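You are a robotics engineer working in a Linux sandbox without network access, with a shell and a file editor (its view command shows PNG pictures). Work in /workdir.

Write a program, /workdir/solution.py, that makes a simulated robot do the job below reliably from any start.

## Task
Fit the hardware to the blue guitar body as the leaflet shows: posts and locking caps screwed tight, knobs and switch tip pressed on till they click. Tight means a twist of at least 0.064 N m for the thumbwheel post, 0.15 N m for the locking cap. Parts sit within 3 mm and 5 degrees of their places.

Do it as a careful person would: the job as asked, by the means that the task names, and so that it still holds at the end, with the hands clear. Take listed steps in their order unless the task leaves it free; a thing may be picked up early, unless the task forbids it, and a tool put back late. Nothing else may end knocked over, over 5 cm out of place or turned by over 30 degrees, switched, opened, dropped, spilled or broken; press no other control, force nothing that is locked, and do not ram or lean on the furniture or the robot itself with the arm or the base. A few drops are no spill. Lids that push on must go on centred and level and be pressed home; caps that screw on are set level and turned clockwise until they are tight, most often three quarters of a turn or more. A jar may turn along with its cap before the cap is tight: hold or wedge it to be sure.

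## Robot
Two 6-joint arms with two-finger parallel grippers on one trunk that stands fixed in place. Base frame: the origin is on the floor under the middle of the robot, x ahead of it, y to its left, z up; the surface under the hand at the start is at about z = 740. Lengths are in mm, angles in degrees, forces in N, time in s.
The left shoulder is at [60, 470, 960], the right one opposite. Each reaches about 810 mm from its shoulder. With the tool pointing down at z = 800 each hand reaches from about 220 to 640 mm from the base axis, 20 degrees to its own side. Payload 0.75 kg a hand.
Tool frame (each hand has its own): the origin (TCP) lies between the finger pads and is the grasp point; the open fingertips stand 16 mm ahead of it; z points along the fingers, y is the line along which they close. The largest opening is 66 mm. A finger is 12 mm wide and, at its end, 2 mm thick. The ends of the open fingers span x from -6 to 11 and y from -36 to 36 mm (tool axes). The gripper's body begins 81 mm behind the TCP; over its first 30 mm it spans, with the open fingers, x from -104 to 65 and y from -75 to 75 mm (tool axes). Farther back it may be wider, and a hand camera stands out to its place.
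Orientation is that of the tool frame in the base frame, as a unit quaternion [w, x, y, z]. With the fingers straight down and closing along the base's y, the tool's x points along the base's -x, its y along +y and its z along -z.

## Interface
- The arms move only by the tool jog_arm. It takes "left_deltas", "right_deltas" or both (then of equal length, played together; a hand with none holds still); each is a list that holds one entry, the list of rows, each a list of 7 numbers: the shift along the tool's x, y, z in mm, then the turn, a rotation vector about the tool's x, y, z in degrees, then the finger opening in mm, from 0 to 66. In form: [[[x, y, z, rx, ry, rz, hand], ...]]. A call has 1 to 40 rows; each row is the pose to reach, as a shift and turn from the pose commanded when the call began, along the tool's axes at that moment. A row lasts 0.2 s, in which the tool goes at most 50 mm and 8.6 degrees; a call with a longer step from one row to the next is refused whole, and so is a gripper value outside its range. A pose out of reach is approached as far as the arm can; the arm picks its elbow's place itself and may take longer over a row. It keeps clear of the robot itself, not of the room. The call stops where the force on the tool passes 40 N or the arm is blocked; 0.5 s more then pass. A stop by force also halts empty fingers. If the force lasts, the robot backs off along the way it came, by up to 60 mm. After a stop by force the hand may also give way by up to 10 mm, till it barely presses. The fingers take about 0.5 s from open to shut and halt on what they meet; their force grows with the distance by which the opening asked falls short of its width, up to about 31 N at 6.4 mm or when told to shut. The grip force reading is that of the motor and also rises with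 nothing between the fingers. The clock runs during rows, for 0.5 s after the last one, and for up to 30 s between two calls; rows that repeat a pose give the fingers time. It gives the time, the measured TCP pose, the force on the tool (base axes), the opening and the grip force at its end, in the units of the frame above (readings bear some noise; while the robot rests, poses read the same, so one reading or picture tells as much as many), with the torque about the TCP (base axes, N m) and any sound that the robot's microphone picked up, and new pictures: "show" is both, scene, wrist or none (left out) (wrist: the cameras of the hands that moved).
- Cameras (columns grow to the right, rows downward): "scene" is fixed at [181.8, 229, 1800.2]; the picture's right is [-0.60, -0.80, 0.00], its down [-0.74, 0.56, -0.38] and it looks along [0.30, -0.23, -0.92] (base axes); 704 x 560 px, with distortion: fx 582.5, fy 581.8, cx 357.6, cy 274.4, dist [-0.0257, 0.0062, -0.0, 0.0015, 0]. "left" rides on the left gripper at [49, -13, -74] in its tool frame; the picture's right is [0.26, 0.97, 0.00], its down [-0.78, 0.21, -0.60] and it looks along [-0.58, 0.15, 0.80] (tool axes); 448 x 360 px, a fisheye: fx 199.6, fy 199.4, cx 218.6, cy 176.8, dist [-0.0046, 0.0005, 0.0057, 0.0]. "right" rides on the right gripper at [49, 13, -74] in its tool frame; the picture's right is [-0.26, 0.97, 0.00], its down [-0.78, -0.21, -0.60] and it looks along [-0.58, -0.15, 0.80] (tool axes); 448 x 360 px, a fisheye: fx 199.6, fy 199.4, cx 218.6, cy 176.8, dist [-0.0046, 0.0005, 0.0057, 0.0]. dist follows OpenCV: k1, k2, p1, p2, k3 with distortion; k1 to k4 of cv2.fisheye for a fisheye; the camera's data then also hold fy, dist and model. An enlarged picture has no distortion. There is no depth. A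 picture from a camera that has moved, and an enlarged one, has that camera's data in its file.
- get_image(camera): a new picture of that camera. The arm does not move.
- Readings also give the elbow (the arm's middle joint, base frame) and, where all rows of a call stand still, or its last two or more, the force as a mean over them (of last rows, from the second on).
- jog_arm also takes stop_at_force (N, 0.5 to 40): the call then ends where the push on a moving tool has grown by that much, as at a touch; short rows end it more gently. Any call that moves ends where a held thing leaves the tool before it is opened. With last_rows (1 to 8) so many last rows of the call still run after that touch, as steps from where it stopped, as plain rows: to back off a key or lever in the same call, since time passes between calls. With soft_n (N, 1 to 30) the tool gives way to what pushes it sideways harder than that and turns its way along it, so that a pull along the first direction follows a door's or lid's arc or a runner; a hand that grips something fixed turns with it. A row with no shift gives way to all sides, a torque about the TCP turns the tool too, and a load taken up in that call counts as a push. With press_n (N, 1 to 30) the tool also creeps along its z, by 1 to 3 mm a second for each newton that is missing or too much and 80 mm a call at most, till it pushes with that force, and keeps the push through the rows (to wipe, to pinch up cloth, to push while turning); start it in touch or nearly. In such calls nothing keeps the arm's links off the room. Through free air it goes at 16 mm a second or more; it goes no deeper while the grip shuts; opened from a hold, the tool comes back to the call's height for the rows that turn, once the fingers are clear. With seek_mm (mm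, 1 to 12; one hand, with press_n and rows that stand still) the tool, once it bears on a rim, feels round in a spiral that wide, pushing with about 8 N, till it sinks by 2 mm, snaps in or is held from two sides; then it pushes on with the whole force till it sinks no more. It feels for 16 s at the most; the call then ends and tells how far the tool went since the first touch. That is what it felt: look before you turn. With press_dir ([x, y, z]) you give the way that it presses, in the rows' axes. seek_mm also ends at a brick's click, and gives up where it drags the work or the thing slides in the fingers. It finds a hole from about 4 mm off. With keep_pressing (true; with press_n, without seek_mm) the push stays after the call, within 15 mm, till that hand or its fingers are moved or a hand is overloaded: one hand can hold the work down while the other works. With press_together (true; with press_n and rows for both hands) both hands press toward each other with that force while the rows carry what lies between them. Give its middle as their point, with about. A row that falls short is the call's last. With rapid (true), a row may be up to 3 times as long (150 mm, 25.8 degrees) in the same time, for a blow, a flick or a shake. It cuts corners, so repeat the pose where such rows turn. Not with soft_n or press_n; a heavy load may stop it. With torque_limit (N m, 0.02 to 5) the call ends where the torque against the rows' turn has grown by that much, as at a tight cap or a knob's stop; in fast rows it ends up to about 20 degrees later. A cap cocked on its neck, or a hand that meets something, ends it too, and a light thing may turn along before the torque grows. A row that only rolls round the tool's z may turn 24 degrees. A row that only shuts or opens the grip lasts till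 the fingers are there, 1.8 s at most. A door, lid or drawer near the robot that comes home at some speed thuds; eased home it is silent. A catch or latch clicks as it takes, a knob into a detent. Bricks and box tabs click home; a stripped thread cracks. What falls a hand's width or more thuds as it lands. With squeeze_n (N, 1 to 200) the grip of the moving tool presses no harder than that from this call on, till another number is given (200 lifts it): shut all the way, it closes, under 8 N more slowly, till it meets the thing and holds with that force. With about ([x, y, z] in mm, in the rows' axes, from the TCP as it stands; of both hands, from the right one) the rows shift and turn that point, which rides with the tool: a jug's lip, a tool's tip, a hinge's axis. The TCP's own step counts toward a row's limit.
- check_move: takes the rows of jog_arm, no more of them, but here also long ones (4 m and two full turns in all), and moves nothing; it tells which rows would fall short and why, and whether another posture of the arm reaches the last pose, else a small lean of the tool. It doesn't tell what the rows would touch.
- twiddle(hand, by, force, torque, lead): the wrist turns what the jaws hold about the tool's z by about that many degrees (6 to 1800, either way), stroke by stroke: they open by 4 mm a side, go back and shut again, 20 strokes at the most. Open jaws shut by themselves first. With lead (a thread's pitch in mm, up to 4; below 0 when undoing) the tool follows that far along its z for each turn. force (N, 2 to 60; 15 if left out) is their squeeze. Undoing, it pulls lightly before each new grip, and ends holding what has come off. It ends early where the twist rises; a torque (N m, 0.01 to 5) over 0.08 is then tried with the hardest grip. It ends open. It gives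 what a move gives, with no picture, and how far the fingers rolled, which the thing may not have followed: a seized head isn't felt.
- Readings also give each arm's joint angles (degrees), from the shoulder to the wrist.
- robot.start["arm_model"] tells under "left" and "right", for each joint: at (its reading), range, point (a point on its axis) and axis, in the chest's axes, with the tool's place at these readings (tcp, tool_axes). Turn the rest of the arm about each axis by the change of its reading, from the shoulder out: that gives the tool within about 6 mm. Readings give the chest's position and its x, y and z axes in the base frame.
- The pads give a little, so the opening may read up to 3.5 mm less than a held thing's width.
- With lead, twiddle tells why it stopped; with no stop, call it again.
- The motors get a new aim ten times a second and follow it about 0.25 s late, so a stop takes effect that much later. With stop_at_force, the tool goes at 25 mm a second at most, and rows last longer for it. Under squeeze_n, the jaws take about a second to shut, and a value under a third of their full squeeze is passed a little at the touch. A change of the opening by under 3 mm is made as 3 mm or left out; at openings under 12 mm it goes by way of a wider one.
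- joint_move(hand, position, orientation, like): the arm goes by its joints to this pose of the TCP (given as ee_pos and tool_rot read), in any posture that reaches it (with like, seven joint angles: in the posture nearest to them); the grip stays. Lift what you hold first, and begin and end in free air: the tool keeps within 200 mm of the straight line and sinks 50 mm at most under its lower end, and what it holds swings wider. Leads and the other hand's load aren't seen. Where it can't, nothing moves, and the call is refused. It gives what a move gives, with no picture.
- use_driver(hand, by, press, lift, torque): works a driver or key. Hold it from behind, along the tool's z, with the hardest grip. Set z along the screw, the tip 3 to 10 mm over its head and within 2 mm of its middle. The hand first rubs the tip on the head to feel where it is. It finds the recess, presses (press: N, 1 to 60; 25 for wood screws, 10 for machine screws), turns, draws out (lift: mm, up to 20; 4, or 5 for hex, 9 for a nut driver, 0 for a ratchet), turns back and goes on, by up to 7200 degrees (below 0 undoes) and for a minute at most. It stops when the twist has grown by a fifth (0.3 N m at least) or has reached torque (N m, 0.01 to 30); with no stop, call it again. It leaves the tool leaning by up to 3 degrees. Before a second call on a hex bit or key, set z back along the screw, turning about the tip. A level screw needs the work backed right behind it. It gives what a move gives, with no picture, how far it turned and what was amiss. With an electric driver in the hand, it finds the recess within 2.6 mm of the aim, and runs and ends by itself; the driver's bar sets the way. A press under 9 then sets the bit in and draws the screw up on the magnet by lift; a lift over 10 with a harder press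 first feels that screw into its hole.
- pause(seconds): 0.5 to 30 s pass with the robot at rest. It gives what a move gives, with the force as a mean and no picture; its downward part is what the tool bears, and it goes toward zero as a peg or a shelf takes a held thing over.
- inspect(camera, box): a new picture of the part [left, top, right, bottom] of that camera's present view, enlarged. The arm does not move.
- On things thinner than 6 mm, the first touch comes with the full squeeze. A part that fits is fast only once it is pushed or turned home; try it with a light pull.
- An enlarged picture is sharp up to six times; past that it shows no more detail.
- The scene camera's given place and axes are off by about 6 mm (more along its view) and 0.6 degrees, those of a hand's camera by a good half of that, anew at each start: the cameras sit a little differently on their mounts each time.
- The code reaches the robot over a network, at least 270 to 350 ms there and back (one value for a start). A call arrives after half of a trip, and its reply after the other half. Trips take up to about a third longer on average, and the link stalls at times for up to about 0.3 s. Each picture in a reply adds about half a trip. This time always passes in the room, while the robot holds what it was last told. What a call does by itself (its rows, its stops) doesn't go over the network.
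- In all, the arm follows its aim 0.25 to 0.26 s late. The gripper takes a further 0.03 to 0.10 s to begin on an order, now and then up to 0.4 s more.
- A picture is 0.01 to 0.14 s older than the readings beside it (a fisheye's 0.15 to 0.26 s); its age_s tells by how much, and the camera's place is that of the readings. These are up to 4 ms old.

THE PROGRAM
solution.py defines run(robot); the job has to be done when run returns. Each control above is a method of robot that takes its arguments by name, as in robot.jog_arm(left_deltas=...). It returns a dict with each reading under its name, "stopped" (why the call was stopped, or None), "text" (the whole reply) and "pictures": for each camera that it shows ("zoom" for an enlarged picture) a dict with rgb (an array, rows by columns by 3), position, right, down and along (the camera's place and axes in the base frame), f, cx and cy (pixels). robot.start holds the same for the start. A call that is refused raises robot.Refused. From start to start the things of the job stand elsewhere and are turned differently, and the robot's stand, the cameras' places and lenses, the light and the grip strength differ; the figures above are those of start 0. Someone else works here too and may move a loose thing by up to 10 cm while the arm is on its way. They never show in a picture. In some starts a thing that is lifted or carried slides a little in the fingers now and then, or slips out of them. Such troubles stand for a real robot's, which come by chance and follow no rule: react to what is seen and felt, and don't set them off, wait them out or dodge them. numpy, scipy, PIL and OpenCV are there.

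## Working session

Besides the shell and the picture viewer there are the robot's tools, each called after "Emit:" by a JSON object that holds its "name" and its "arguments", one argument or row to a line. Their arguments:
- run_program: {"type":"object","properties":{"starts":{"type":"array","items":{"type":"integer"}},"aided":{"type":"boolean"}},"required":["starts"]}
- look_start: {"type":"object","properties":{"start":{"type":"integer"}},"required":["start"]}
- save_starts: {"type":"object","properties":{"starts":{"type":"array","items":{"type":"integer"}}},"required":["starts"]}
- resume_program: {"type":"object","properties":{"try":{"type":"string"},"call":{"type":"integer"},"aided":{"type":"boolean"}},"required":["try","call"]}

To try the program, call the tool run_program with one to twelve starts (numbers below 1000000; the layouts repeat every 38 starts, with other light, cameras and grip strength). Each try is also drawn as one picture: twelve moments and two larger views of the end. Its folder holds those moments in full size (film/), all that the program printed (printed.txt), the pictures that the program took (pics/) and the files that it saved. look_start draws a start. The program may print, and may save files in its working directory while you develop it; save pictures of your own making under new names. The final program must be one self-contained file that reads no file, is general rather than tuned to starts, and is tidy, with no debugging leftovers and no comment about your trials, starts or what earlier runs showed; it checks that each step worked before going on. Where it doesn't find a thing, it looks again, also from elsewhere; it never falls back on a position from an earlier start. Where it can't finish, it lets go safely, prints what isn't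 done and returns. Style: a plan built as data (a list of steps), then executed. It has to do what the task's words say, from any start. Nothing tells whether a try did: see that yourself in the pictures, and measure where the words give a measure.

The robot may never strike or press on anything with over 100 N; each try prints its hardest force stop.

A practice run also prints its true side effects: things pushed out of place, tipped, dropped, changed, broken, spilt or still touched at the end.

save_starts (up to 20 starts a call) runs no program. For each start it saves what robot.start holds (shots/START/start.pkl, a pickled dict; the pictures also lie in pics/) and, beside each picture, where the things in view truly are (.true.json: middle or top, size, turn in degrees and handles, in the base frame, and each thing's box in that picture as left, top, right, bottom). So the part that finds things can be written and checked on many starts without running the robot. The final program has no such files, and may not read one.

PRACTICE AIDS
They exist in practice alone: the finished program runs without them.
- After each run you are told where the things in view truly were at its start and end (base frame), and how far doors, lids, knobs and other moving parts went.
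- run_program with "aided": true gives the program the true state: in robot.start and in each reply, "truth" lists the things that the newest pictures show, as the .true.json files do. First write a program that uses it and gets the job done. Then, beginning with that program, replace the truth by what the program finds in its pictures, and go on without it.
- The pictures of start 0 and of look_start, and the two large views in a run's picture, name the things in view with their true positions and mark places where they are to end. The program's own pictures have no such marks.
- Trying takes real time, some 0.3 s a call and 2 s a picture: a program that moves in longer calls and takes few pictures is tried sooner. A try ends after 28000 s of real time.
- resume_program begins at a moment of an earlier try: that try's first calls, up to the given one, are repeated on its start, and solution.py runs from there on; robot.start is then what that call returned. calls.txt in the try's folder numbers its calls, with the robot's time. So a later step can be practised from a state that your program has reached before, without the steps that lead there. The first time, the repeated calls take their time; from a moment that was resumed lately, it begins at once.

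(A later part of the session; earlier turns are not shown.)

View /workdir/pics/a.png

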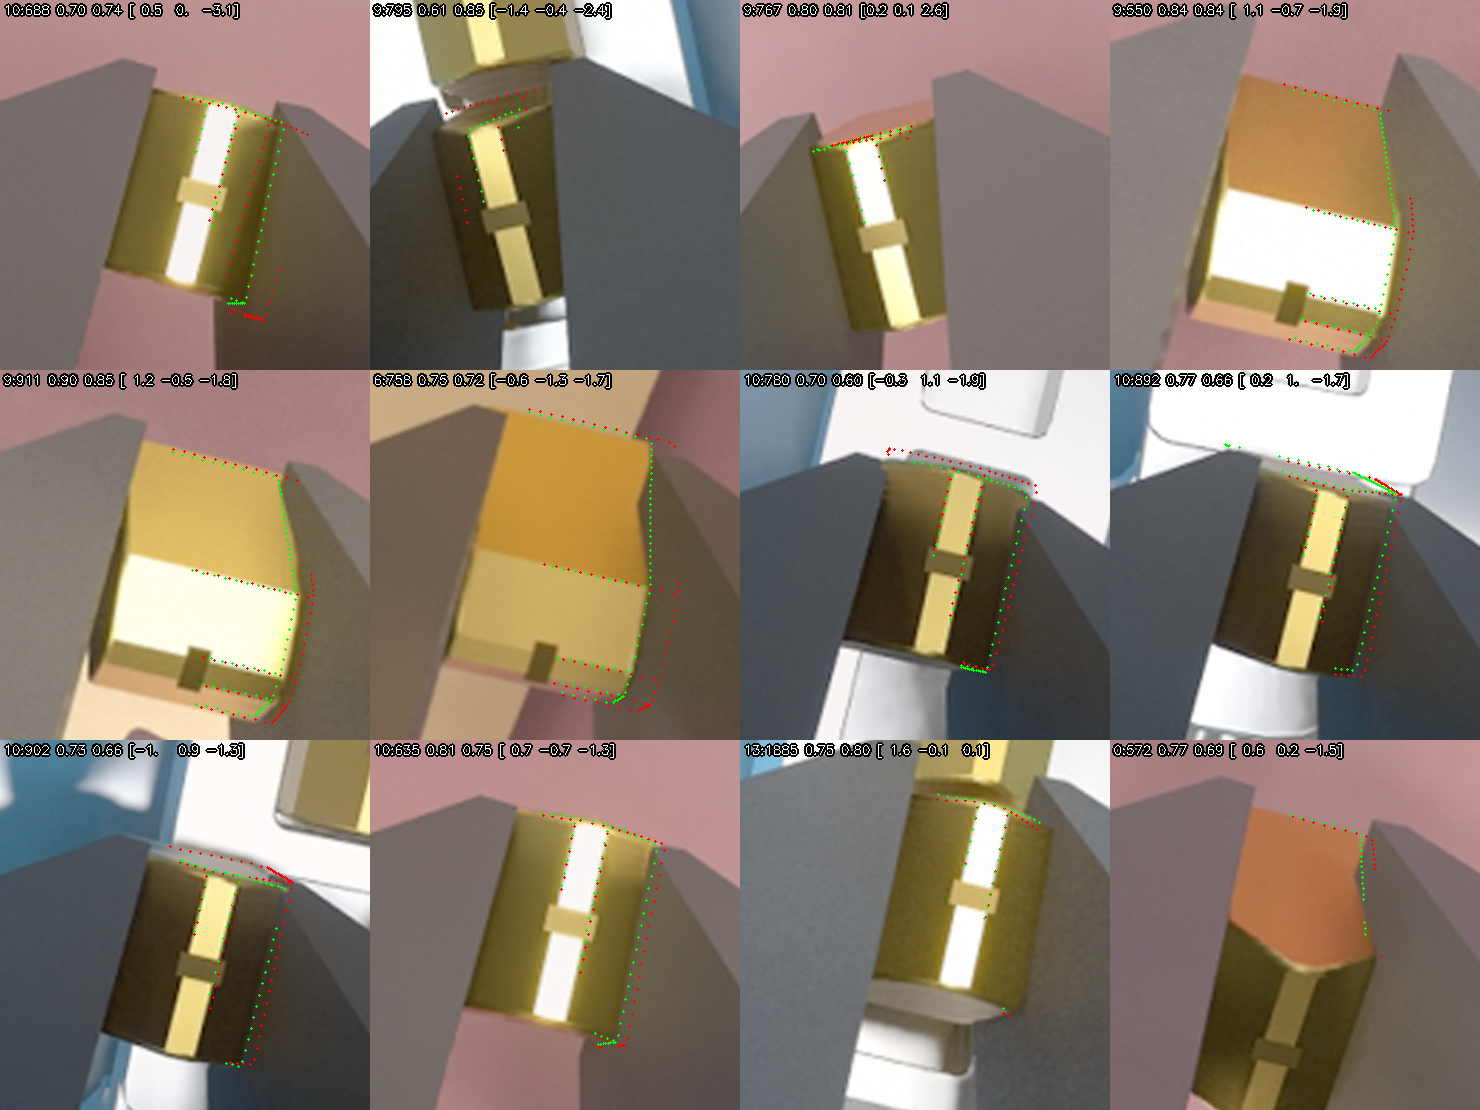

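```bash
cd /workdir && wc -l s/*.py && cat s/g_hand.py
```

```text
    97 s/a_geometry.py
    97 s/b_shapes.py
   142 s/c_catalogue.py
   139 s/d_view.py
   121 s/e_bench.py
   297 s/e_find.py
   126 s/f_kinematics.py
   267 s/g_hand.py
    79 s/h_bench.py
   221 s/i_plan.py
   232 s/j_look.py
   505 s/k_work.py
  2323 total


# ---------------------------------------------------------------------- hands

PINCH = np.array([3.4, 0.5, 14.75])        # the middle between the fingertips, in the tool's frame
FINGERTIP = np.array([(-1.8, 0, 0), (8.5, 0, 0), (-1.3, 2, 0), (8, 2, 0)])
TAPER = np.array([(-7.4, 1.7, -25), (8.7, 1.7, -25), (-7.9, 10.8, -25), (5, 10.8, -25)]) / 25
KNUCKLE = np.array([(x, y, z) for x, z in ((-22, -54), (14, -52), (23, -56), (27, -65), (20, -90), (-22, -90)) for y in (6, 27)])
FINGER_SECTIONS = np.array([(16, -1.8, 8.5, 0, 2), (-9, -9.2, 17.2, 1.7, 12.8), (-34, -19, 24.5, 3, 22),
                            (-75, -30, 30, 3, 45)])      # z, then the spans in x and y
FINGER = np.array([(x, y, z - 16 + PINCH[2]) for z in (16, 13, 10, 6, 1, -4, -10, -17, -25, -34, -50, -70)
                   for section in [[np.interp(-z, -FINGER_SECTIONS[:, 0], side) for side in FINGER_SECTIONS.T]]
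                   for x in np.linspace(*section[1:3], 3 if z > 8 else 5) for y in section[3:]])
HOUSING = np.array([(x, y, z) for x in (-42, -6, 30) for y in range(-75, 76, 25) for z in (-72, -103)]
                   + [(x, y, z) for x, z in ((-70, -100), (-100, -92), (-118, -118), (-76, -140)) for y in (-21, 0, 21)]
                   + [(x, y, z) for x, z in ((47, -67), (63, -80), (60, -105)) for y in (-26, -9, 9, 26)]
                   + [(x, y, z) for x in (-35, 35) for y in (-42, 42) for z in (-140, -185, -230)], float)


def finger_points(opening):
    """Points on both fingers, in the tool's frame."""
    return np.vstack([(FINGER + Y * opening / 2) * [1, side, 1] + Y * PINCH[1] for side in (1, -1)])


def finger_solids(opening, length, *others):
    """So much of both fingers' tapering ends, and other solids that ride on them."""
    solids = np.vstack([FINGERTIP, FINGERTIP + length * TAPER]), *others
    return [(solid + Y * opening / 2) * [1, side, 1] + PINCH * [0, 1, 1] for solid in solids for side in (1, -1)]


def gripper_shape(opening):
    return Shape([*finger_solids(opening, 55, KNUCKLE), block(45, 90, -110, -75, (-10, 0))], spacing=50)


def fingertips(opening):
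    """The ends of the fingers as their camera sees them."""
    shape = Shape(finger_solids(opening, 25), spacing=1.5)
    shape.sharp &= shape.points[:, 2] > PINCH[2] - 24.5
    return shape


def pointing(heading, lean):
    """A tool's turn: fingers down and their camera toward the heading's back, then leaned toward the heading."""
    return turn(Z * heading) @ turn(Y * (180 - lean))


def lifted(tool, rise):
    """A tool pose drawn up so that the open fingers slide past what is between them."""
    return pose(unit(Z - tool[2, 1] * tool[:3, 1]) * rise) @ tool


def paced(waypoints, speed=1.0):
    """Joint angles a row apart along straight joint moves through the waypoints, eased in and out."""
    dense = np.vstack([waypoints[:1]] + [np.linspace(a, b, int(abs(b - a).max() / 3) + 2)[1:]
                                         for a, b in zip(waypoints, waypoints[1:])])
    tools = [forward(joints) for joints in dense]
    steps = [max(norm(change[:3]) / 42, norm(change[3:]) / 7.5, 1e-6) for change in map(change_to, tools[1:], tools)]
    progress = np.r_[0, np.cumsum(steps)] / speed
    count = int(progress[-1] + min(2.2, 0.9 + 3 * np.sqrt(progress[-1])))
    pace = np.minimum(np.minimum(np.arange(count) + 1, np.arange(count, 0, -1)), 2.5) if count else np.ones(1)
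    return np.array([np.interp(np.cumsum(pace) / pace.sum() * progress[-1], progress, angles) for angles in dense.T]).T


class Hand:
    """One arm with its gripper and camera. It leads each joint by that joint's sag and friction."""

    HOME = pose((250, 0, 60), pointing(0, 0))
    STIFFNESS = np.radians([110, 265, 250, 65, 100, 30])     # N m for a degree

    def __init__(self, robot, side):
        sign = SIDES[side]
        self.robot, self.side, self.fold = robot, side, np.array([sign, 1, 1, sign, 1, sign])
        self.base = np.array([60, -470 * sign, 960])
        self.model = Calibration(side, pose(self.base - (490, -70, 793)))
        self.lead = np.array([[0, 0, -0.1, 0, -0.1, 0], [0.1, 0.8, 0.38, 0.16, 0.16, 0.16]]).T     # sag, friction
        self.doubt = np.array([np.diag([0.2, 0.3 * friction]) ** 2 for friction in self.lead[:, 1]])
        self.opening, self.hold, self.clicked = 66.0, None, False
        self.tint, self.lens_shifts = 0.0, []
        self.lens = View(robot.start['pictures'][side], np.eye(4))
        self.read(robot.start)
        self.aim = None

    def read(self, reply):
        """Take in a reply's readings. The joint angles are rounded, so the tool's pose refines them."""
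        self.reply = reply
        joints = np.array(reply[f'{self.side}_joint angles'])[[0, 1, 3, 4, 5, 6]] * self.fold
        tool = pose(reply[f'{self.side}_ee_pos'] - self.base,
                    Rotation.from_quat(np.roll(reply[f'{self.side}_tool_rot'], -1)).as_matrix())
        self.joints = joints + np.linalg.lstsq(np.vstack([jacobian(joints), 1.4 * np.eye(6)]),
                                               np.r_[change_to(tool, forward(joints)), np.zeros(6)], rcond=None)[0]
        self.width = reply[f'{self.side}_grip_width']
        self.clicked |= 'snap' in reply['text'] or 'click' in reply['text']
        if self.side in reply.get('pictures', {}):
            read_camera = self.camera_in(reply['pictures'][self.side]) @ inverse(MOUNTS[self.side])
            self.lens_shifts.append(read_camera[:3, 3] - forward(self.joints)[:3, 3])

    @property
    def tool(self):
        return self.model.tool(self.joints)

    def camera_in(self, picture):
        u, _, vt = np.linalg.svd(np.array([picture['right'], picture['down'], picture['along']]).T)
        return pose(picture['position'] - self.base, u @ vt)

    def view_of(self, picture, screens):
        """A view from this hand's camera; the picture's data also tell where the arm was."""
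        read_tool = pose(-np.median(self.lens_shifts, axis=0)) @ self.camera_in(picture) @ inverse(MOUNTS[self.side])
        self.joints = backward(read_tool)
        width, margin = (self.width + 1.2, 0.4) if self.opening < self.width - 2 else (self.width, 1.5)
        view = View(picture, self.model.camera(self.joints), [(gripper_shape(width), self.tool, margin), *screens], self.tint)
        view.joints, view.tool = self.joints, self.tool
        return view

    def zoom(self, points, screens=(), detail=4):
        """An enlarged view that takes in the points, with at most so many pixels to the millimetre."""
        self.lens.camera = self.model.camera(self.joints)
        pixels = self.lens.project(points)
        half = np.clip(np.ptp(pixels, axis=0).max() / 2, 30, 150)
        middle = np.clip((pixels.min(axis=0) + pixels.max(axis=0)) / 2, half, self.lens.size - half)
        box = [int(round(value)) for value in (*(middle - half), *(middle + half))]
        picture = self.robot.inspect(camera=self.side, box=box)['pictures']['zoom']
        depth = max(apply(inverse(self.lens.camera), points)[:, 2].mean(), 60)
        return self.view_of(shrunk(picture, detail * depth / picture['f']), screens)

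    def resume(self):
        """Tell the arm its pose outright, since rows count from the pose that it was last told."""
        self.aim = self.joints + self.offset(self.joints, 0)
        tool = forward(self.aim)
        with contextlib.suppress(self.robot.Refused):
            self.read(self.robot.joint_move(
                hand=self.side, position=(tool[:3, 3] + self.base).tolist(),
                orientation=np.roll(Rotation.from_matrix(tool[:3, :3]).as_quat(), 1).tolist()))

    def offset(self, joints, sense):
        """How far the aim has to lead the joints while they move in the given senses."""
        return self.lead[:, 0] - Y[[0, 1, 0, 0, 0, 0]] * 0.15 * (weight_on(joints)[1] - 6.5) + sense * self.lead[:, 1]

    def send(self, aims, opening=None, **options):
        """Give the motors a row for each aim. Tells whether the rows ran to their end."""
        self.opening = self.opening if opening is None else float(np.clip(opening, 0, 66))
        tools = [forward(self.aim)]
        for last, aim in zip([self.aim, *aims], aims):
            change = change_to(forward(aim), tools[-1])
            count = int(max(norm(change[:3]) / 48, norm(change[3:]) / 8.3)) + 1
            tools += [forward(between) for between in np.linspace(last, aim, count + 1)[1:]]
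        for first in range(0, len(tools) - 1, 40):
            steps = inverse(tools[first]) @ np.array(tools[first + 1:first + 41])
            rows = [[*step[:3, 3].tolist(), *turn_of(step).tolist(), self.opening] for step in steps]
            extra = {name: value for name, value in options.items() if name != 'show' or first + 41 >= len(tools)}
            try:
                self.read(self.robot.jog_arm(**{f'{self.side}_deltas': [rows]}, **extra))
            except self.robot.Refused as refusal:
                self.aim = None
                raise Trouble(f'a move was refused ({refusal})') from refusal
            if stopped := self.reply['stopped']:
                break
        self.aim = aims[-1]
        if stopped:
            self.resume()
        if self.hold and self.width < max(self.hold.width - 3, self.hold.width / 2):
            self.hold = None
            raise Trouble('it slipped out of the fingers')
        return not stopped

    def move(self, *waypoints, speed=1.0, free=True, grip=None, **options):
        """Go through joint waypoints, after a grip if one is given. Tells whether the arm got there.

        What a move in free air falls short by teaches the lead.
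        """
        if self.aim is None:
            self.resume()
        start, goal = self.joints, waypoints[-1]
        aims, marks, sense = [], start, np.zeros(6)
        if grip is not None:
            aims, options['opening'] = [self.aim], grip
        for joints in paced(np.array([start, *waypoints]), speed):
            moving = abs(joints - marks) > 0.02
            sense, marks = np.where(moving, np.sign(joints - marks), sense), np.where(moving, joints, marks)
            aims.append(joints + self.offset(joints, sense))
        if not self.send(aims + aims[-1:] * 2 + [goal + self.offset(goal, 0)], **options):
            return False
        if free and abs(goal - self.joints).max() > 4:
            self.resume()
            return False
        if free:
            self.learn(goal - self.joints, sense, goal - start)
        return True

    def learn(self, shortfall, sense, travel):
        for joint in np.flatnonzero(sense):
            doubt, part = self.doubt[joint], np.array([1, sense[joint]])
            doubt += np.diag([0.02 + 0.002 * abs(travel[joint]), 0.003 + 0.0005 * abs(travel[joint])]) ** 2
            gain = doubt @ part / (part @ doubt @ part + 0.06 ** 2)
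            self.lead[joint] += gain * np.clip(shortfall[joint], -0.6, 0.6)
            doubt -= np.outer(gain, part @ doubt)

    def grip(self, opening, **options):
        """Open or shut the fingers where they are."""
        return self.send([self.aim], opening, **options)

    def line_to(self, tool, step=12):
        """The joint waypoints of a straight move."""
        start = self.tool
        change = change_to(tool, start)
        count = int(norm(change[:3]) / step) + 1
        return [self.within_reach(moved(start, change * (k + 1) / count)) for k in range(count)]

    def within_reach(self, tool):
        """The joints for a tool pose, drawn in toward the shoulder if the arm is too short for it."""
        for _ in range(100):
            if span_of(inverse(self.model.shoulder) @ tool) < LONGEST_SPAN + 6:
                break
            tool = pose(2 * unit(self.model.shoulder[:3, 3] - apply(tool, -LINKS[5])) * [1, 1, 0]) @ tool
        return self.model.joints(tool)

    def rates(self, point):
        """How a point of the tool's frame shifts, and the tool turns, for a degree of each joint."""
        rates = jacobian(self.joints + self.model.bend(self.joints))
        rates[:3] += np.radians(np.cross(rates[3:].T, self.tool[:3, :3] @ point)).T
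        return rates

    def dip(self, point):
        """The way that a point of the tool's frame goes for each millimetre that the shoulder alone lowers it."""
        way = self.rates(point)[:3, 1]
        return way / -way[2]

    def settle(self, tool, point=PINCH, within=(0.8, 0.8, 1.5), tries=4):
        """Bring a point of the tool's frame to where it is at a tool pose, moving as few of the big joints as may be.

        within: the tolerances across the way that the shoulder lowers the point, along it, and in the heading.
        """
        across, along, heading = within
        weights = np.diag(1 / np.array([across, across, along, 1.5, 1.5, heading]))
        weights[:2, 2] = self.dip(point)[:2] / across
        for attempt in range(tries + 1):
            error = weights @ np.r_[apply(tool, point) - apply(self.tool, point), change_to(tool, self.tool)[3:]]
            if (abs(error) < 1).all() or attempt == tries:
                return (abs(error) < 2).all()
            rates = weights @ self.rates(point)
            for joints in ([3, 4, 5], [1, 3, 4, 5], [0, 3, 4, 5], [0, 1, 3, 4, 5], list(range(6))):
                step = np.zeros(6)
                step[joints] = np.linalg.lstsq(rates[:, joints], error, rcond=None)[0]
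                if (abs(error - rates @ step) < 0.7).all():
                    break
            self.move(self.joints + step)

    def sink(self, depth, point):
        """Lower a point of the tool's frame by the shoulder alone, so that no other joint slips."""
        return self.move(self.joints + Y[[0, 1, 0, 0, 0, 0]] * depth / -self.rates(point)[2, 1], free=False)

    def push(self, forces, point, joints):
        """Lean on the joints' springs, from these angles, so that a point of the tool's frame pushes straight down."""
        bends = np.degrees(self.rates(point)[2] / -1000) / self.STIFFNESS
        rest = joints + self.offset(joints, np.clip(bends * 200, -1, 1))
        return self.send([rest + bends * force for force in forces])

    def bear_down(self, forces, point, travel):
        """Push straight down harder and harder, until there is a click or the point gives way too far."""
        start, force, joints = self.tool, 3, self.joints
        for harder in forces:
            if not self.push([*np.linspace(force, harder, 4), harder, harder], point, joints):
                return
            force, way = harder, apply(self.tool, point) - apply(start, point)
            joints = self.within_reach(raised(start, way[2]))
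            if self.clicked or norm(way[:2]) > 4 or -way[2] > travel:
                break
        self.push(np.linspace(force, 0, 4), point, joints)
```

```bash
cd /workdir && cat s/k_work.py
```

```text
# ------------------------------------------------------------------- holding

FULL_SQUEEZE = 200


class Hold:
    """A part in a hand's fingers. Its seat is its pose in the tool's frame."""

    def __init__(self, hand, kind, seat):
        self.hand, self.kind, self.seat, self.width = hand, kind, seat, hand.width

    @property
    def pose(self):
        return self.hand.tool @ self.seat

    @property
    def height(self):
        return self.pose[2, 3]

    @property
    def screen(self):
        return self.kind.screen, self.pose, 1

    @property
    def grasp(self):
        return Grasps(inverse(self.seat)[None], np.array([self.width + 1]), np.zeros(1))

    def tool_for(self, place):
        return place @ inverse(self.seat)

    def turned_from(self, seat):
        return norm(change_to(self.seat, seat)[3:])

    def view(self):
        return self.hand.zoom(ball(apply(self.pose, self.kind.middle), self.kind.radius + 8), detail=8)

    def slips(self, pivot):
        """The poses that the part may have come to by sliding or turning, or have if it is the other way up."""
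        kind, place, (step, far) = self.kind, self.pose, (5, 3) if self.kind.large else (3.5, 2)
        changes = [(x * step, 0, z * step, 0, 0, 0) for x in range(-3, 4) for z in range(-2, 3) if 0 < np.hypot(x, z) <= far]
        changes += [(0, 0, 0, 0, angle, 0) for angle in (15, -15)]
        places = [pivot @ moved(np.eye(4), change) @ inverse(pivot) @ place for change in np.array(changes)]
        waist = Z * (kind.grips[0].low + kind.grips[0].high) / 2
        return places + [place @ moved_about(np.eye(4), waist, np.r_[0, 0, 0, 180 * Y])] * kind.round

    def measure(self, level=None):
        """Take the seat from a picture. If the underside rests on a level, that settles the part's distance."""
        view, shape, middle = self.view(), self.kind.shape, self.kind.middle
        place, pivot, scale = self.pose, view.tool @ pose(PINCH), scale_at(view, self.pose[:3, 3])
        same, *others = [fit([view], shape, start, spread_about(pivot, start, [1.5, 0.2, 1, 2, 4, 2]), 2.5 * scale)
                         for start in [place, *self.slips(pivot)]]
        other = best_of(found._replace(score=found.score * min(found.seen / (0.9 * same.seen + 1e-6), 1) - 0.05
                                       - 0.006 * norm(apply(found.pose, middle) - apply(place, middle))) for found in others)
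        best = best_of([same, other])
        if level is not None:
            resting = fit([view], shape, slid(place, view, level - place[2, 3]), [1, 1, 0.1, 1.5, 1.5, 1.5], 1.5 * scale)
            best = resting if resting.score > max(0.45, other.score - 0.05) else best
        self.seat = inverse(view.tool) @ best.pose

    def facing(self, place, obstacles):
        """Of the poses in which the part lies as in this one, the easiest for the hand; None if there is none."""
        station = Station(self.kind, place, [self.hand], self.grasp, watched=True, slack=15).check(obstacles)
        return station.best()[0] if np.isfinite(station.costs.min()) else None

    def land(self, place, height, overshoot, within):
        """Bring the part down on a place from a height, by the shoulder alone."""
        hand, point, level = self.hand, self.seat[:3, 3], place[2, 3]
        hand.settle(self.tool_for(pose(-height * hand.dip(point)) @ place), point, within)
        hand.sink(self.height - level + overshoot, point)
        if self.height > level + 0.5:
            hand.sink(self.height - level + overshoot + 1, point)

    def lower(self, level):
        """Lower the part straight to a level, or until something stops it."""
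        hand, before = self.hand, np.inf
        entry = raised(hand.tool, -self.height)
        while level + 0.5 < self.height < before - 1:
            before = self.height
            hand.move(*hand.line_to(raised(entry, max(level - 2, before - 7))), speed=0.3, free=False)

    def let_go(self, rise):
        hand, tool = self.hand, self.hand.tool
        hand.hold = None
        hand.move(*hand.line_to(lifted(tool, rise)), speed=0.6, grip=opening_for(self.width + 1))


class Twist:
    """A hand that turns a round part on its place, stroke by stroke: clockwise, or with a sense of -1 back."""

    def __init__(self, fitter, part, step, sense):
        self.hand, tools = best_stroke(step.kind, step.place(step.home), fitter.hands, fitter.bench.obstacles(part))
        self.sight = lambda: fitter.sight_body(self.hand, step, [(step.kind.screen, part.pose, 2)]) @ tools[::sense]
        self.width, self.squeeze, self.turned, self.strokes, self.misses = step.kind.grips[0].width, step.squeeze, 0, 0, 0
        fitter.travel(self.hand, raised(tools[::sense][0], 16), opening=45)
        self.engage()

    def engage(self):
        """Lower the open fingers around the part."""
        hand, self.tools = self.hand, self.sight()
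        hand.move(*hand.line_to(lifted(self.tools[0], 12)), grip=opening_for(self.width))
        hand.move(*hand.line_to(self.tools[0]), speed=0.4)

    def withdraw(self, **options):
        self.hand.move(*self.hand.line_to(lifted(self.hand.tool, 18)), speed=0.6, **options)

    def stroke(self, most, **options):
        """Grip, turn by at most so much, let go and come back. Tells whether the twist stopped the wrist."""
        hand, self.strokes = self.hand, self.strokes + 1
        if self.strokes % 4 == 0:
            self.tools = self.sight()
        tools = self.tools[:int(most / 5) + 1]
        hand.settle(tools[0], within=(1.3, 1.2, 4))
        start = hand.tool
        stopped = not hand.move(*map(hand.within_reach, tools[1:]), free=False, grip=0, squeeze_n=self.squeeze, **options)
        angle = norm(change_to(hand.tool, start)[3:])
        self.turned += max(angle, 5)
        if abs(hand.width + 1 - self.width) > 4:
            self.misses += 1
            self.withdraw(grip=opening_for(hand.width + 1))
            if self.misses > 2:
                raise Trouble('the fingers keep coming off it')
            hand.move(*hand.line_to(raised(tools[0], 16)), opening=45)
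            self.engage()
            return False
        back = [raised(tool, 3) for tool in tools[min(int(angle / 5), len(tools) - 2):0:-1]] + [tools[0]]
        hand.move(*map(hand.within_reach, back), grip=opening_for(self.width))
        self.misses = max(self.misses - 0.5, 0)
        return stopped


# ------------------------------------------------------------------- fitting

ATTEMPTS, HOPS = 16, 16
THREAD, SHORT = 1450, 25      # about how far the posts and caps turn until they are home, and a short stroke
PLANAR = np.array([1, 1, 0, 0, 0, 1 / 3])     # how the body may slide and turn on the mat
ASIDE = unit((-0.89, 0, -0.45))        # across the camera's line of sight to the fingertips, in the tool's frame


class Fitter(Lookout):
    """Takes parts from the bench to their places."""

    origin = spot = np.zeros(3)          # where the part in work set out from, and where it last was

    def carry_out(self, step):
        """Fit a part, with as many set-downs and new tries as that takes."""
        part, failures, self.looks = None, 0, []
        for _ in range(ATTEMPTS):
            part = part or self.choose(step, failures)
            self.origin = self.spot = middle_of(part)
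            try:
                if step.bears(part, step.seat):
                    if step.fasten(self, part, step):
                        self.bench.mate(None)
                        self.bench.fitted.append(Found(step.kind, step.place(step.home), 1))
                        return
                    part = self.examine(step)
                part = self.advance(part, step)
            except Trouble as trouble:
                print(f'{step.name}: {trouble}; looking again')
                self.empty_hands()
                part, failures = self.track_down(step), failures + 1
        raise Trouble(f'{ATTEMPTS} attempts were not enough')

    def empty_hands(self):
        """Put down whatever is still held, right where it is."""
        for hold in [hand.hold for hand in self.hands if hand.hold]:
            with contextlib.suppress(Trouble):
                hold.lower(TABLE - 30)
            hold.let_go(28)

    def choose(self, step, failures):
        """The nearest and best seen loose part for a step, or after failures each of the others in turn."""
        grounds = sorted(HUNTING_GROUNDS, key=lambda point: norm(point - self.spot[:2]))
        for afresh in (False, True):
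            if not self.bench.of_kind(step.kind):
                self.hunt(step.kind, grounds, afresh)
        parts = sorted(self.bench.of_kind(step.kind), key=lambda part: norm(middle_of(part)[:2] - step.at) - 500 * part.score)
        if not parts:
            raise Trouble(f'no {step.kind.name} is to be seen')
        return parts[failures % len(parts)]

    def track_down(self, step):
        """Look for a part that went astray: on its place if it was near there, and back along its way."""
        if norm(self.spot[:2] - step.at) < 30 + step.kind.radius:
            with contextlib.suppress(Trouble):
                return self.examine(step)
            with contextlib.suppress(Trouble):
                if (part := self.study(step.kind, apply(step.place(step.mouth), step.kind.middle), 35)) and part.kind is step.kind:
                    return part
        self.hunt(step.kind, np.linspace(self.spot, self.origin, int(norm(self.spot - self.origin) / 120) + 2))
        return None

    def advance(self, part, step):
        """Take a part one leg of its way. Gives it as it lies afterwards."""
        kind, transfer = part.kind, plan(part, step.place(step.seat), self.hands, self.bench.obstacles(part))
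        if transfer is None:
            self.bench.forget(part)
            raise Trouble('no grasp takes it to its place')
        hand, tool = transfer.hand, transfer.source @ transfer.grasp
        self.travel(hand, lifted(tool, 28), opening=max(transfer.opening, 36))
        if part.mated:
            found, tool = part, self.sight_body(hand, step, [(kind.screen, part.pose, 2)]) @ tool
        else:
            found, view = self.look_again(hand, part)
            place = nearest_alike(kind, found.pose, part.pose)
            if angle_between(place[:3, 2], part.pose[:3, 2]) > 8 or norm(change_to(place, part.pose)[3:]) > 10:
                return found
            expected = pose(part.pose[:3, 3], place[:3, :3]) if norm(middle_of(found) - middle_of(part)) < 5 else place
            tool = fit([view], kind.shape, place, [1.2, 1.2, 0.7, 0.5, 0.5, 3], 5, expected).pose @ inverse(part.pose) @ tool
        self.bench.forget(found)
        try:
            hold = self.pick(kind, transfer, tool)
            if not transfer.final:
                return self.set_down(hold, transfer.target @ transfer.grasp)
            self.put_on(hold, step)
        except Trouble as trouble:
            self.spot = apply(hand.tool, PINCH)
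            if not hand.hold:
                raise
            print(f'{step.name}: {trouble}; setting it aside')
            return self.set_aside(hand.hold)
        return self.examine(step)

    def pick(self, kind, transfer, tool):
        """Take up a part from a tool pose."""
        for hand in self.hands:
            hand.clicked = False
        hand = transfer.hand
        hand.move(*hand.line_to(lifted(tool, 14)), opening=transfer.opening)
        hand.move(*hand.line_to(tool), speed=0.4)
        hand.settle(tool)
        hand.grip(0, squeeze_n=FULL_SQUEEZE)
        seat = pose((apply(inverse(hand.tool), apply(tool, PINCH)) - PINCH) * [1, 0, 1]) @ inverse(transfer.grasp)
        hand.hold = hold = Hold(hand, kind, seat)
        if abs(hand.width + 1 - transfer.width) > 4 or hand.width < 0.8:
            hold.let_go(25)
            raise Trouble('the fingers did not get hold of it')
        hand.move(*hand.line_to(raised(hand.tool, 25)), speed=0.6)
        hold.measure()
        return hold

    def set_down(self, hold, tool):
        """Put a held part down from about this tool pose. Gives it as it lies then."""
        hand, kind = hold.hand, hold.kind
        tool = raised(tool, rise_to_rest(kind, tool @ hold.seat))
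        self.travel(hand, raised(tool, 14))
        hand.move(*hand.line_to(raised(tool, 2)), speed=0.4)
        hand.sink(hand.tool[2, 3] - tool[2, 3] + 2.5, hold.seat[:3, 3])
        place = hold.pose
        hold.let_go(28)
        return self.look_again(hand, Found(kind, place, 0))[0]

    def set_aside(self, hold):
        """Put a held part down where that is easiest with the grasp that it has."""
        obstacles = self.bench.obstacles()
        stations = resting_stations(hold.kind, hold.kind.steady_rests, obstacles, [hold.hand], hold.grasp)
        stations = [station for station in stations if np.isfinite(station.check(obstacles).costs.min())]
        if not stations:
            raise Trouble('there is no place to set it down')
        place = min(stations, key=lambda station: station.costs.min()).best()[0]
        self.spot = place[:3, 3]
        return self.set_down(hold, hold.tool_for(place))

    def sight_body(self, hand, step, screens=()):
        """How the body is shifted as the hand's camera sees it, which makes up for the arm's errors.

        If the body itself has slid on the mat, the frame goes along with it.
        """
        def match(start, slide, reach):
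            spread = spread_about(pose(view.eye), np.eye(4), [1, 1, 1, 0.2, 0.2, 0.2]) + np.diag(slide * PLANAR) ** 2
            return fit([view], LANDMARKS, start, spread, reach)

        view = hand.zoom(ball(step.place(0)[:3, 3], 110), [*screens, *self.bench.screens()])
        found = match(np.eye(4), 1, 9)
        if found.score < 0.65:
            wide = best_of(match(pose((x, y, 0)), 8, 24) for x, y in itertools.product((0, 12, -12), repeat=2))
            found = wide if wide.score > found.score + 0.05 else found
        slide = change_to(found.pose, np.eye(4)) * (PLANAR > 0)
        if found.score > 0.55 and norm(slide[PLANAR > 0] / PLANAR[PLANAR > 0]) > 4:
            self.reframe(inverse(moved(np.eye(4), slide)))
            return inverse(moved(np.eye(4), slide)) @ found.pose
        return found.pose if found.score > 0.4 else np.eye(4)

    def reframe(self, change):
        """Carry the hands and what lies beside the body over into a changed frame."""
        for model in [hand.model for hand in self.hands]:
            model.nominal = pose(-model.errors[model.SHIFT]) @ change @ model.shoulder
        self.bench.loose = [part if GROUND.at(middle_of(part)) > MAT / 2 else part._replace(pose=change @ part.pose)
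                            for part in self.bench.loose]
        self.bench.leaflet = change @ self.bench.leaflet

    def sight_mate(self, hand, step, shift, screens):
        """The shift, as the thing that a step's part goes on bears it out."""
        shape, nominal, single = step.mate
        view = hand.zoom(apply(nominal, shape.points * 1.3), [*screens, *self.bench.screens(single)], detail=6)
        found = fit([view], shape, shift @ nominal, [0.5, 0.5, 0.15, 0.1, 0.1, 0.5], 1.2 * scale_at(view, nominal[:3, 3]))
        return found.pose @ inverse(nominal) if found.seen > 12 and found.score > 0.3 else shift

    def put_on(self, hold, step):
        """Take a held part to its place, put it on and let go."""
        hand = hold.hand
        for _ in range(2):
            place = hold.facing(step.place(step.seat), self.bench.obstacles())
            if place is None:
                raise Trouble('it cannot be put on as it is held')
            mouth, before = raised(place, step.mouth - step.seat), hold.seat
            self.travel(hand, self.hover(step, hold.tool_for(mouth)))
            hold.measure()
            if hold.turned_from(before) < 8:
                break
        else:
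            raise Trouble('it keeps turning in the fingers')
        shift = self.sight_mate(hand, step, self.sight_body(hand, step, [hold.screen]), [hold.screen])
        self.insert(hold, step, mouth, shift)
        self.spot = hold.pose[:3, 3]
        hold.let_go(14)
        self.bench.mate(Found(step.kind, step.place(step.seat), 1, True))

    def hover(self, step, tool):
        """A pose above and beside a tool pose at the mouth, from which the camera sees past the part."""
        aside, height = tool[:3, :3] @ ASIDE, max(14, 30 - step.mouth)
        return pose(Z * height + aside * [1, 1, 0] * max(min(step.kind.radius, 26) + 4 - height * aside[2], 0)) @ tool

    def insert(self, hold, step, mouth, shift):
        """Lower a part onto its mate. Each landing on the rim rules out a patch of where the opening may be.

        A small part first touches the rim on purpose, which tells how far it is from the camera.
        """
        hand, level, seat = hold.hand, (shift @ mouth)[2, 3], hold.seat
        offsets = np.mgrid[-2:2:41j, -2:2:41j, 0:1].reshape(3, -1).T
        odds = np.exp(-0.5 * (norm(offsets, axis=1) / 0.45) ** 2)
        first = hold.tool_for(shift @ mouth @ pose(Y * step.rim))
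        hand.move(*hand.line_to(raised(first, 14))[:-1], hand.within_reach(raised(first, 4)), speed=0.4)
        if step.rim:
            hold.land(shift @ mouth @ pose(Y * step.rim), 4, 6.5, (0.6, 1.5, 3))
            hold.measure(level if hold.height > level - 4.5 else hold.height)
            shift = self.sight_mate(hand, step, shift, [hold.screen])
        for _ in range(HOPS):
            if hold.height < level - 1:
                hand.move(*hand.line_to(raised(hand.tool, level - hold.height + 2)), speed=0.3, free=False)
            if hold.turned_from(seat) > 15:
                break
            best = offsets[cv2.GaussianBlur(odds.reshape(41, 41), (0, 0), 10 * step.play).argmax()]
            hold.land(pose(best) @ shift @ mouth, 2.5, 4.5, (step.play, 1.2, min(60 * step.play / step.kind.radius, 1.5)))
            if hold.height < level - 0.6 and self.sinks_in(hold, step, shift @ mouth):
                return
            hold.measure(level if hold.height > level - (0.3 if step.rim else 2) else hold.height)
            shift = self.sight_mate(hand, step, shift, [hold.screen])
            tried = (hold.pose - shift @ mouth)[:3, 3] * [1, 1, 0]
            odds *= 1 - 0.85 * ramp(abs(offsets - tried).max(axis=1), step.play + 0.2, step.play - 0.1)
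        hand.move(*hand.line_to(raised(hand.tool, level - hold.height + 15)), speed=0.5)
        raise Trouble('it does not go in')

    def sinks_in(self, hold, step, mouth):
        """Take a part on down from the mouth. Tells whether it went in."""
        depth = step.mouth - step.seat
        if step.snug:
            hold.hand.bear_down((6, 10, 14, 18, 22), hold.seat[:3, 3], depth + 2)
        else:
            hold.lower(mouth[2, 3] - depth)
        way = (hold.pose - mouth)[:3, 3]
        return hold.hand.clicked or (-way[2] > (2 if step.snug else 0.6 * depth)
                                     and norm(way[:2]) < np.clip(0.45 * step.kind.radius, 3.5, 7))

    def sight_place(self, step):
        """A slanting view of a step's place, its camera set right by the body's landmarks."""
        kind, place = step.kind, step.place(step.seat)
        hand = self.look_at(apply(place, kind.middle), 125 + kind.radius / 2, 48)
        shift = self.sight_body(hand, step, [(kind.screen, place, 3)])
        view = hand.zoom(ball(apply(shift @ place, kind.middle), kind.radius + 14),
                         [(BODY_BLOCK, np.eye(4), 0), *self.bench.screens()], detail=6)
        view.camera = inverse(shift) @ view.camera
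        return view

    def examine(self, step):
        """See how a part sits on its place, from up to three sides if it does not sit well. Gives the part."""
        kind, views = step.kind, []
        levels = np.linspace(step.home, step.mouth, int(step.mouth - step.home) // 3 + 2)
        starts = [step.place(level) for level in levels]
        slants = [moved(step.place((step.seat + step.mouth) / 2), np.r_[0, 0, 0, side * axis * 10])
                  for axis in (X, Y) for side in (1, -1)]
        while len(views) < 3:
            views.append(self.sight_place(step))
            reach = 2 * scale_at(views[0], starts[0][:3, 3])
            fits = [fit(views, kind.shape, start, [0.4, 0.4, 1.5, 1.5, 1.5, 1], reach) for start in starts]
            if len(views) == 3:
                fits += [fit(views, kind.shape, start, [2, 2, 2, 6, 6, 3], 2 * reach) for start in starts[-1:] + slants]
            best = max(fits, key=lambda found: found.score - 0.005 * abs(found.pose[2, 3] - step.seat))
            part = Found(kind, best.pose, best.score, True)
            if part.score > 0.45 and step.bears(part, step.seat):
                break
        if self.bench.mate(part if part.score > 0.4 else None) is None:
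            raise Trouble('it is not on its place')
        return part

    # The ways to fasten a part that sits on its mate. Each tells whether it is fast.

    def lay(self, part, step):
        return True

    def press(self, part, step):
        """Press a part on with the shut fingertips until it clicks."""
        for aside in (0 * X, 0 * X, X, -X):
            if any(hand.clicked for hand in self.hands):
                break
            part = self.examine(step) if aside.any() else part
            top = apply(part.pose, 2 * step.kind.middle)
            hand, tool = best_press(top, self.hands, self.bench.obstacles(part), self.idle())
            tip = apply(inverse(tool), top)
            self.travel(hand, raised(tool, 14), opening=45)
            touch = self.sight_body(hand, step, [(step.kind.screen, part.pose, 2)]) @ tool @ pose(2 * aside)
            hand.move(*hand.line_to(pose(-3 * hand.dip(tip)) @ touch), speed=0.4, grip=0, squeeze_n=FULL_SQUEEZE)
            hand.settle(pose(-3 * hand.dip(tip)) @ touch, tip, (0.6, 1.5, 5))
            hand.sink(8, tip)
            hand.bear_down((13, 18, 23, 28), tip, part.pose[2, 3] - step.home + 4)
            hand.move(*hand.line_to(raised(hand.tool, 14)), speed=0.6)
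        return any(hand.clicked for hand in self.hands)

    def screw(self, part, step):
        """Screw a part home and tight. If that fails, undo it so that it can be set anew."""
        for _ in range(3):
            if self.tighten(part, step):
                return True
            part = self.examine(step)
        twist = Twist(self, part, step, -1)
        while twist.turned < 1.2 * THREAD:
            twist.stroke(180)
        twist.withdraw()
        return False

    def tighten(self, part, step):
        """Turn a part until its twist keeps stopping the wrist and then, if it is home, until the fingers slip.

        Near the thread's end the strokes are short, since fingers that slip for long work their way off.
        """
        twist, stops, home = Twist(self, part, step, 1), 0, step.bears(part, step.home)
        while twist.turned < 1.4 * THREAD and stops < 3:
            stopped = twist.stroke(SHORT if stops else max(0.93 * THREAD - twist.turned, SHORT), torque_limit=0.08)
            stops = stops + 1 if stopped else max(stops - 0.5, 0)
        if home := home or (stops >= 3 and twist.turned > 0.8 * THREAD):
            for _ in range(3):
                twist.stroke(SHORT)
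        twist.withdraw()
        return home


# ------------------------------------------------------------------- the plan

class Step(namedtuple('Step', 'kind at mouth seat home play rim mate fasten squeeze snug', defaults=[FULL_SQUEEZE, False])):
    """A part and its place.

    mouth, seat, home: the heights of its underside where it meets its mate, is let go, and is fastened.
    play: how far off it may be and still go in. rim: how far off it lands squarely on the rim.
    mate: what it goes on. squeeze: the grip for turning it. snug: whether it has to be pushed on while held.
    """

    @property
    def name(self):
        return f'{self.kind.name} at ({self.at[0]:g}, {self.at[1]:g})'

    def place(self, level):
        return pose((*self.at, level))

    def bears(self, part, level):
        """Whether a part sits squarely on this place, at the level or below."""
        slack = self.mouth - self.seat if self.snug else 2.4
        return (part.mated and part.pose[2, 3] < level + slack and norm(part.pose[:2, 3] - self.at) < 2.5
                and angle_between(part.pose[:3, 2], Z) < (4 if self.kind.large else 6))


def on(shape, at, level=0, pair=False):
    """A mate: its shape, its pose, and the shape of which it may be a pair."""
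    return joined((shape, 0, [(43, 0), (-43, 0)])) if pair else shape, pose((*at, level)), shape


PLAN = [
    Step(BLACK_PICKUP, CAVITIES[0], 0, -16, -16, 0.4, 0, on(CAVITY, CAVITIES[0]), Fitter.lay),
    Step(CREAM_PICKUP, CAVITIES[1], 0, -16, -16, 0.4, 0, on(CAVITY, CAVITIES[1]), Fitter.lay),
    Step(RING, CAVITIES[0], 10, 0, 0, 0.4, 0, on(BLACK_PICKUP.shape, CAVITIES[0], -16), Fitter.lay),
    Step(RING, CAVITIES[1], 10, 0, 0, 0.4, 0, on(CREAM_PICKUP.shape, CAVITIES[1], -16), Fitter.lay),
    *[Step(POST, at, 0.15, -6.2, -9.7, 0.5, 5, on(BUSHING, at), Fitter.screw, squeeze=24) for at in BUSHINGS],
    Step(BRIDGE, (0, 44), 17.3, 6.2, 6.2, 0.5, 0, on(POST.shape, (0, 44), -9.7, pair=True), Fitter.lay),
    *[Step(SADDLE, (x, 44), 18, 14, 14, 0.3, 5.5, on(BRIDGE.shape, (0, 44), 6.2), Fitter.lay) for x in POCKETS[::-1]],
    Step(TAILPIECE, (0, 92), 22.6, 2, 2, 0.4, 0, on(STUD, (0, 92), pair=True), Fitter.lay),
    *[Step(CAP, at, 22.6, 19.3, 14.8, 0.5, 6.5, on(STUD, at), Fitter.screw) for at in STUDS],
    *[Step(KNOB, at, 15.4, 4.7, 2.3, 0.6, 0, on(POT, at), Fitter.press) for at in POTS],
    Step(TIP, SWITCH, 15, 4.8, 4.8, 0.6, 3, on(LEVER, SWITCH), Fitter.press, snug=True),
]


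def run(robot):
    fitter, remaining = Fitter(robot), list(PLAN)
    try:
        fitter.prepare()
        while remaining:
            fitter.carry_out(remaining[0])
            remaining.pop(0)
    except Trouble as trouble:
        print(f'Stopped: {trouble}. Not done: ' + ', '.join(step.name for step in remaining))
    with contextlib.suppress(Trouble):
        fitter.empty_hands()
        for hand in list(fitter.out):
            fitter.park(hand)
```

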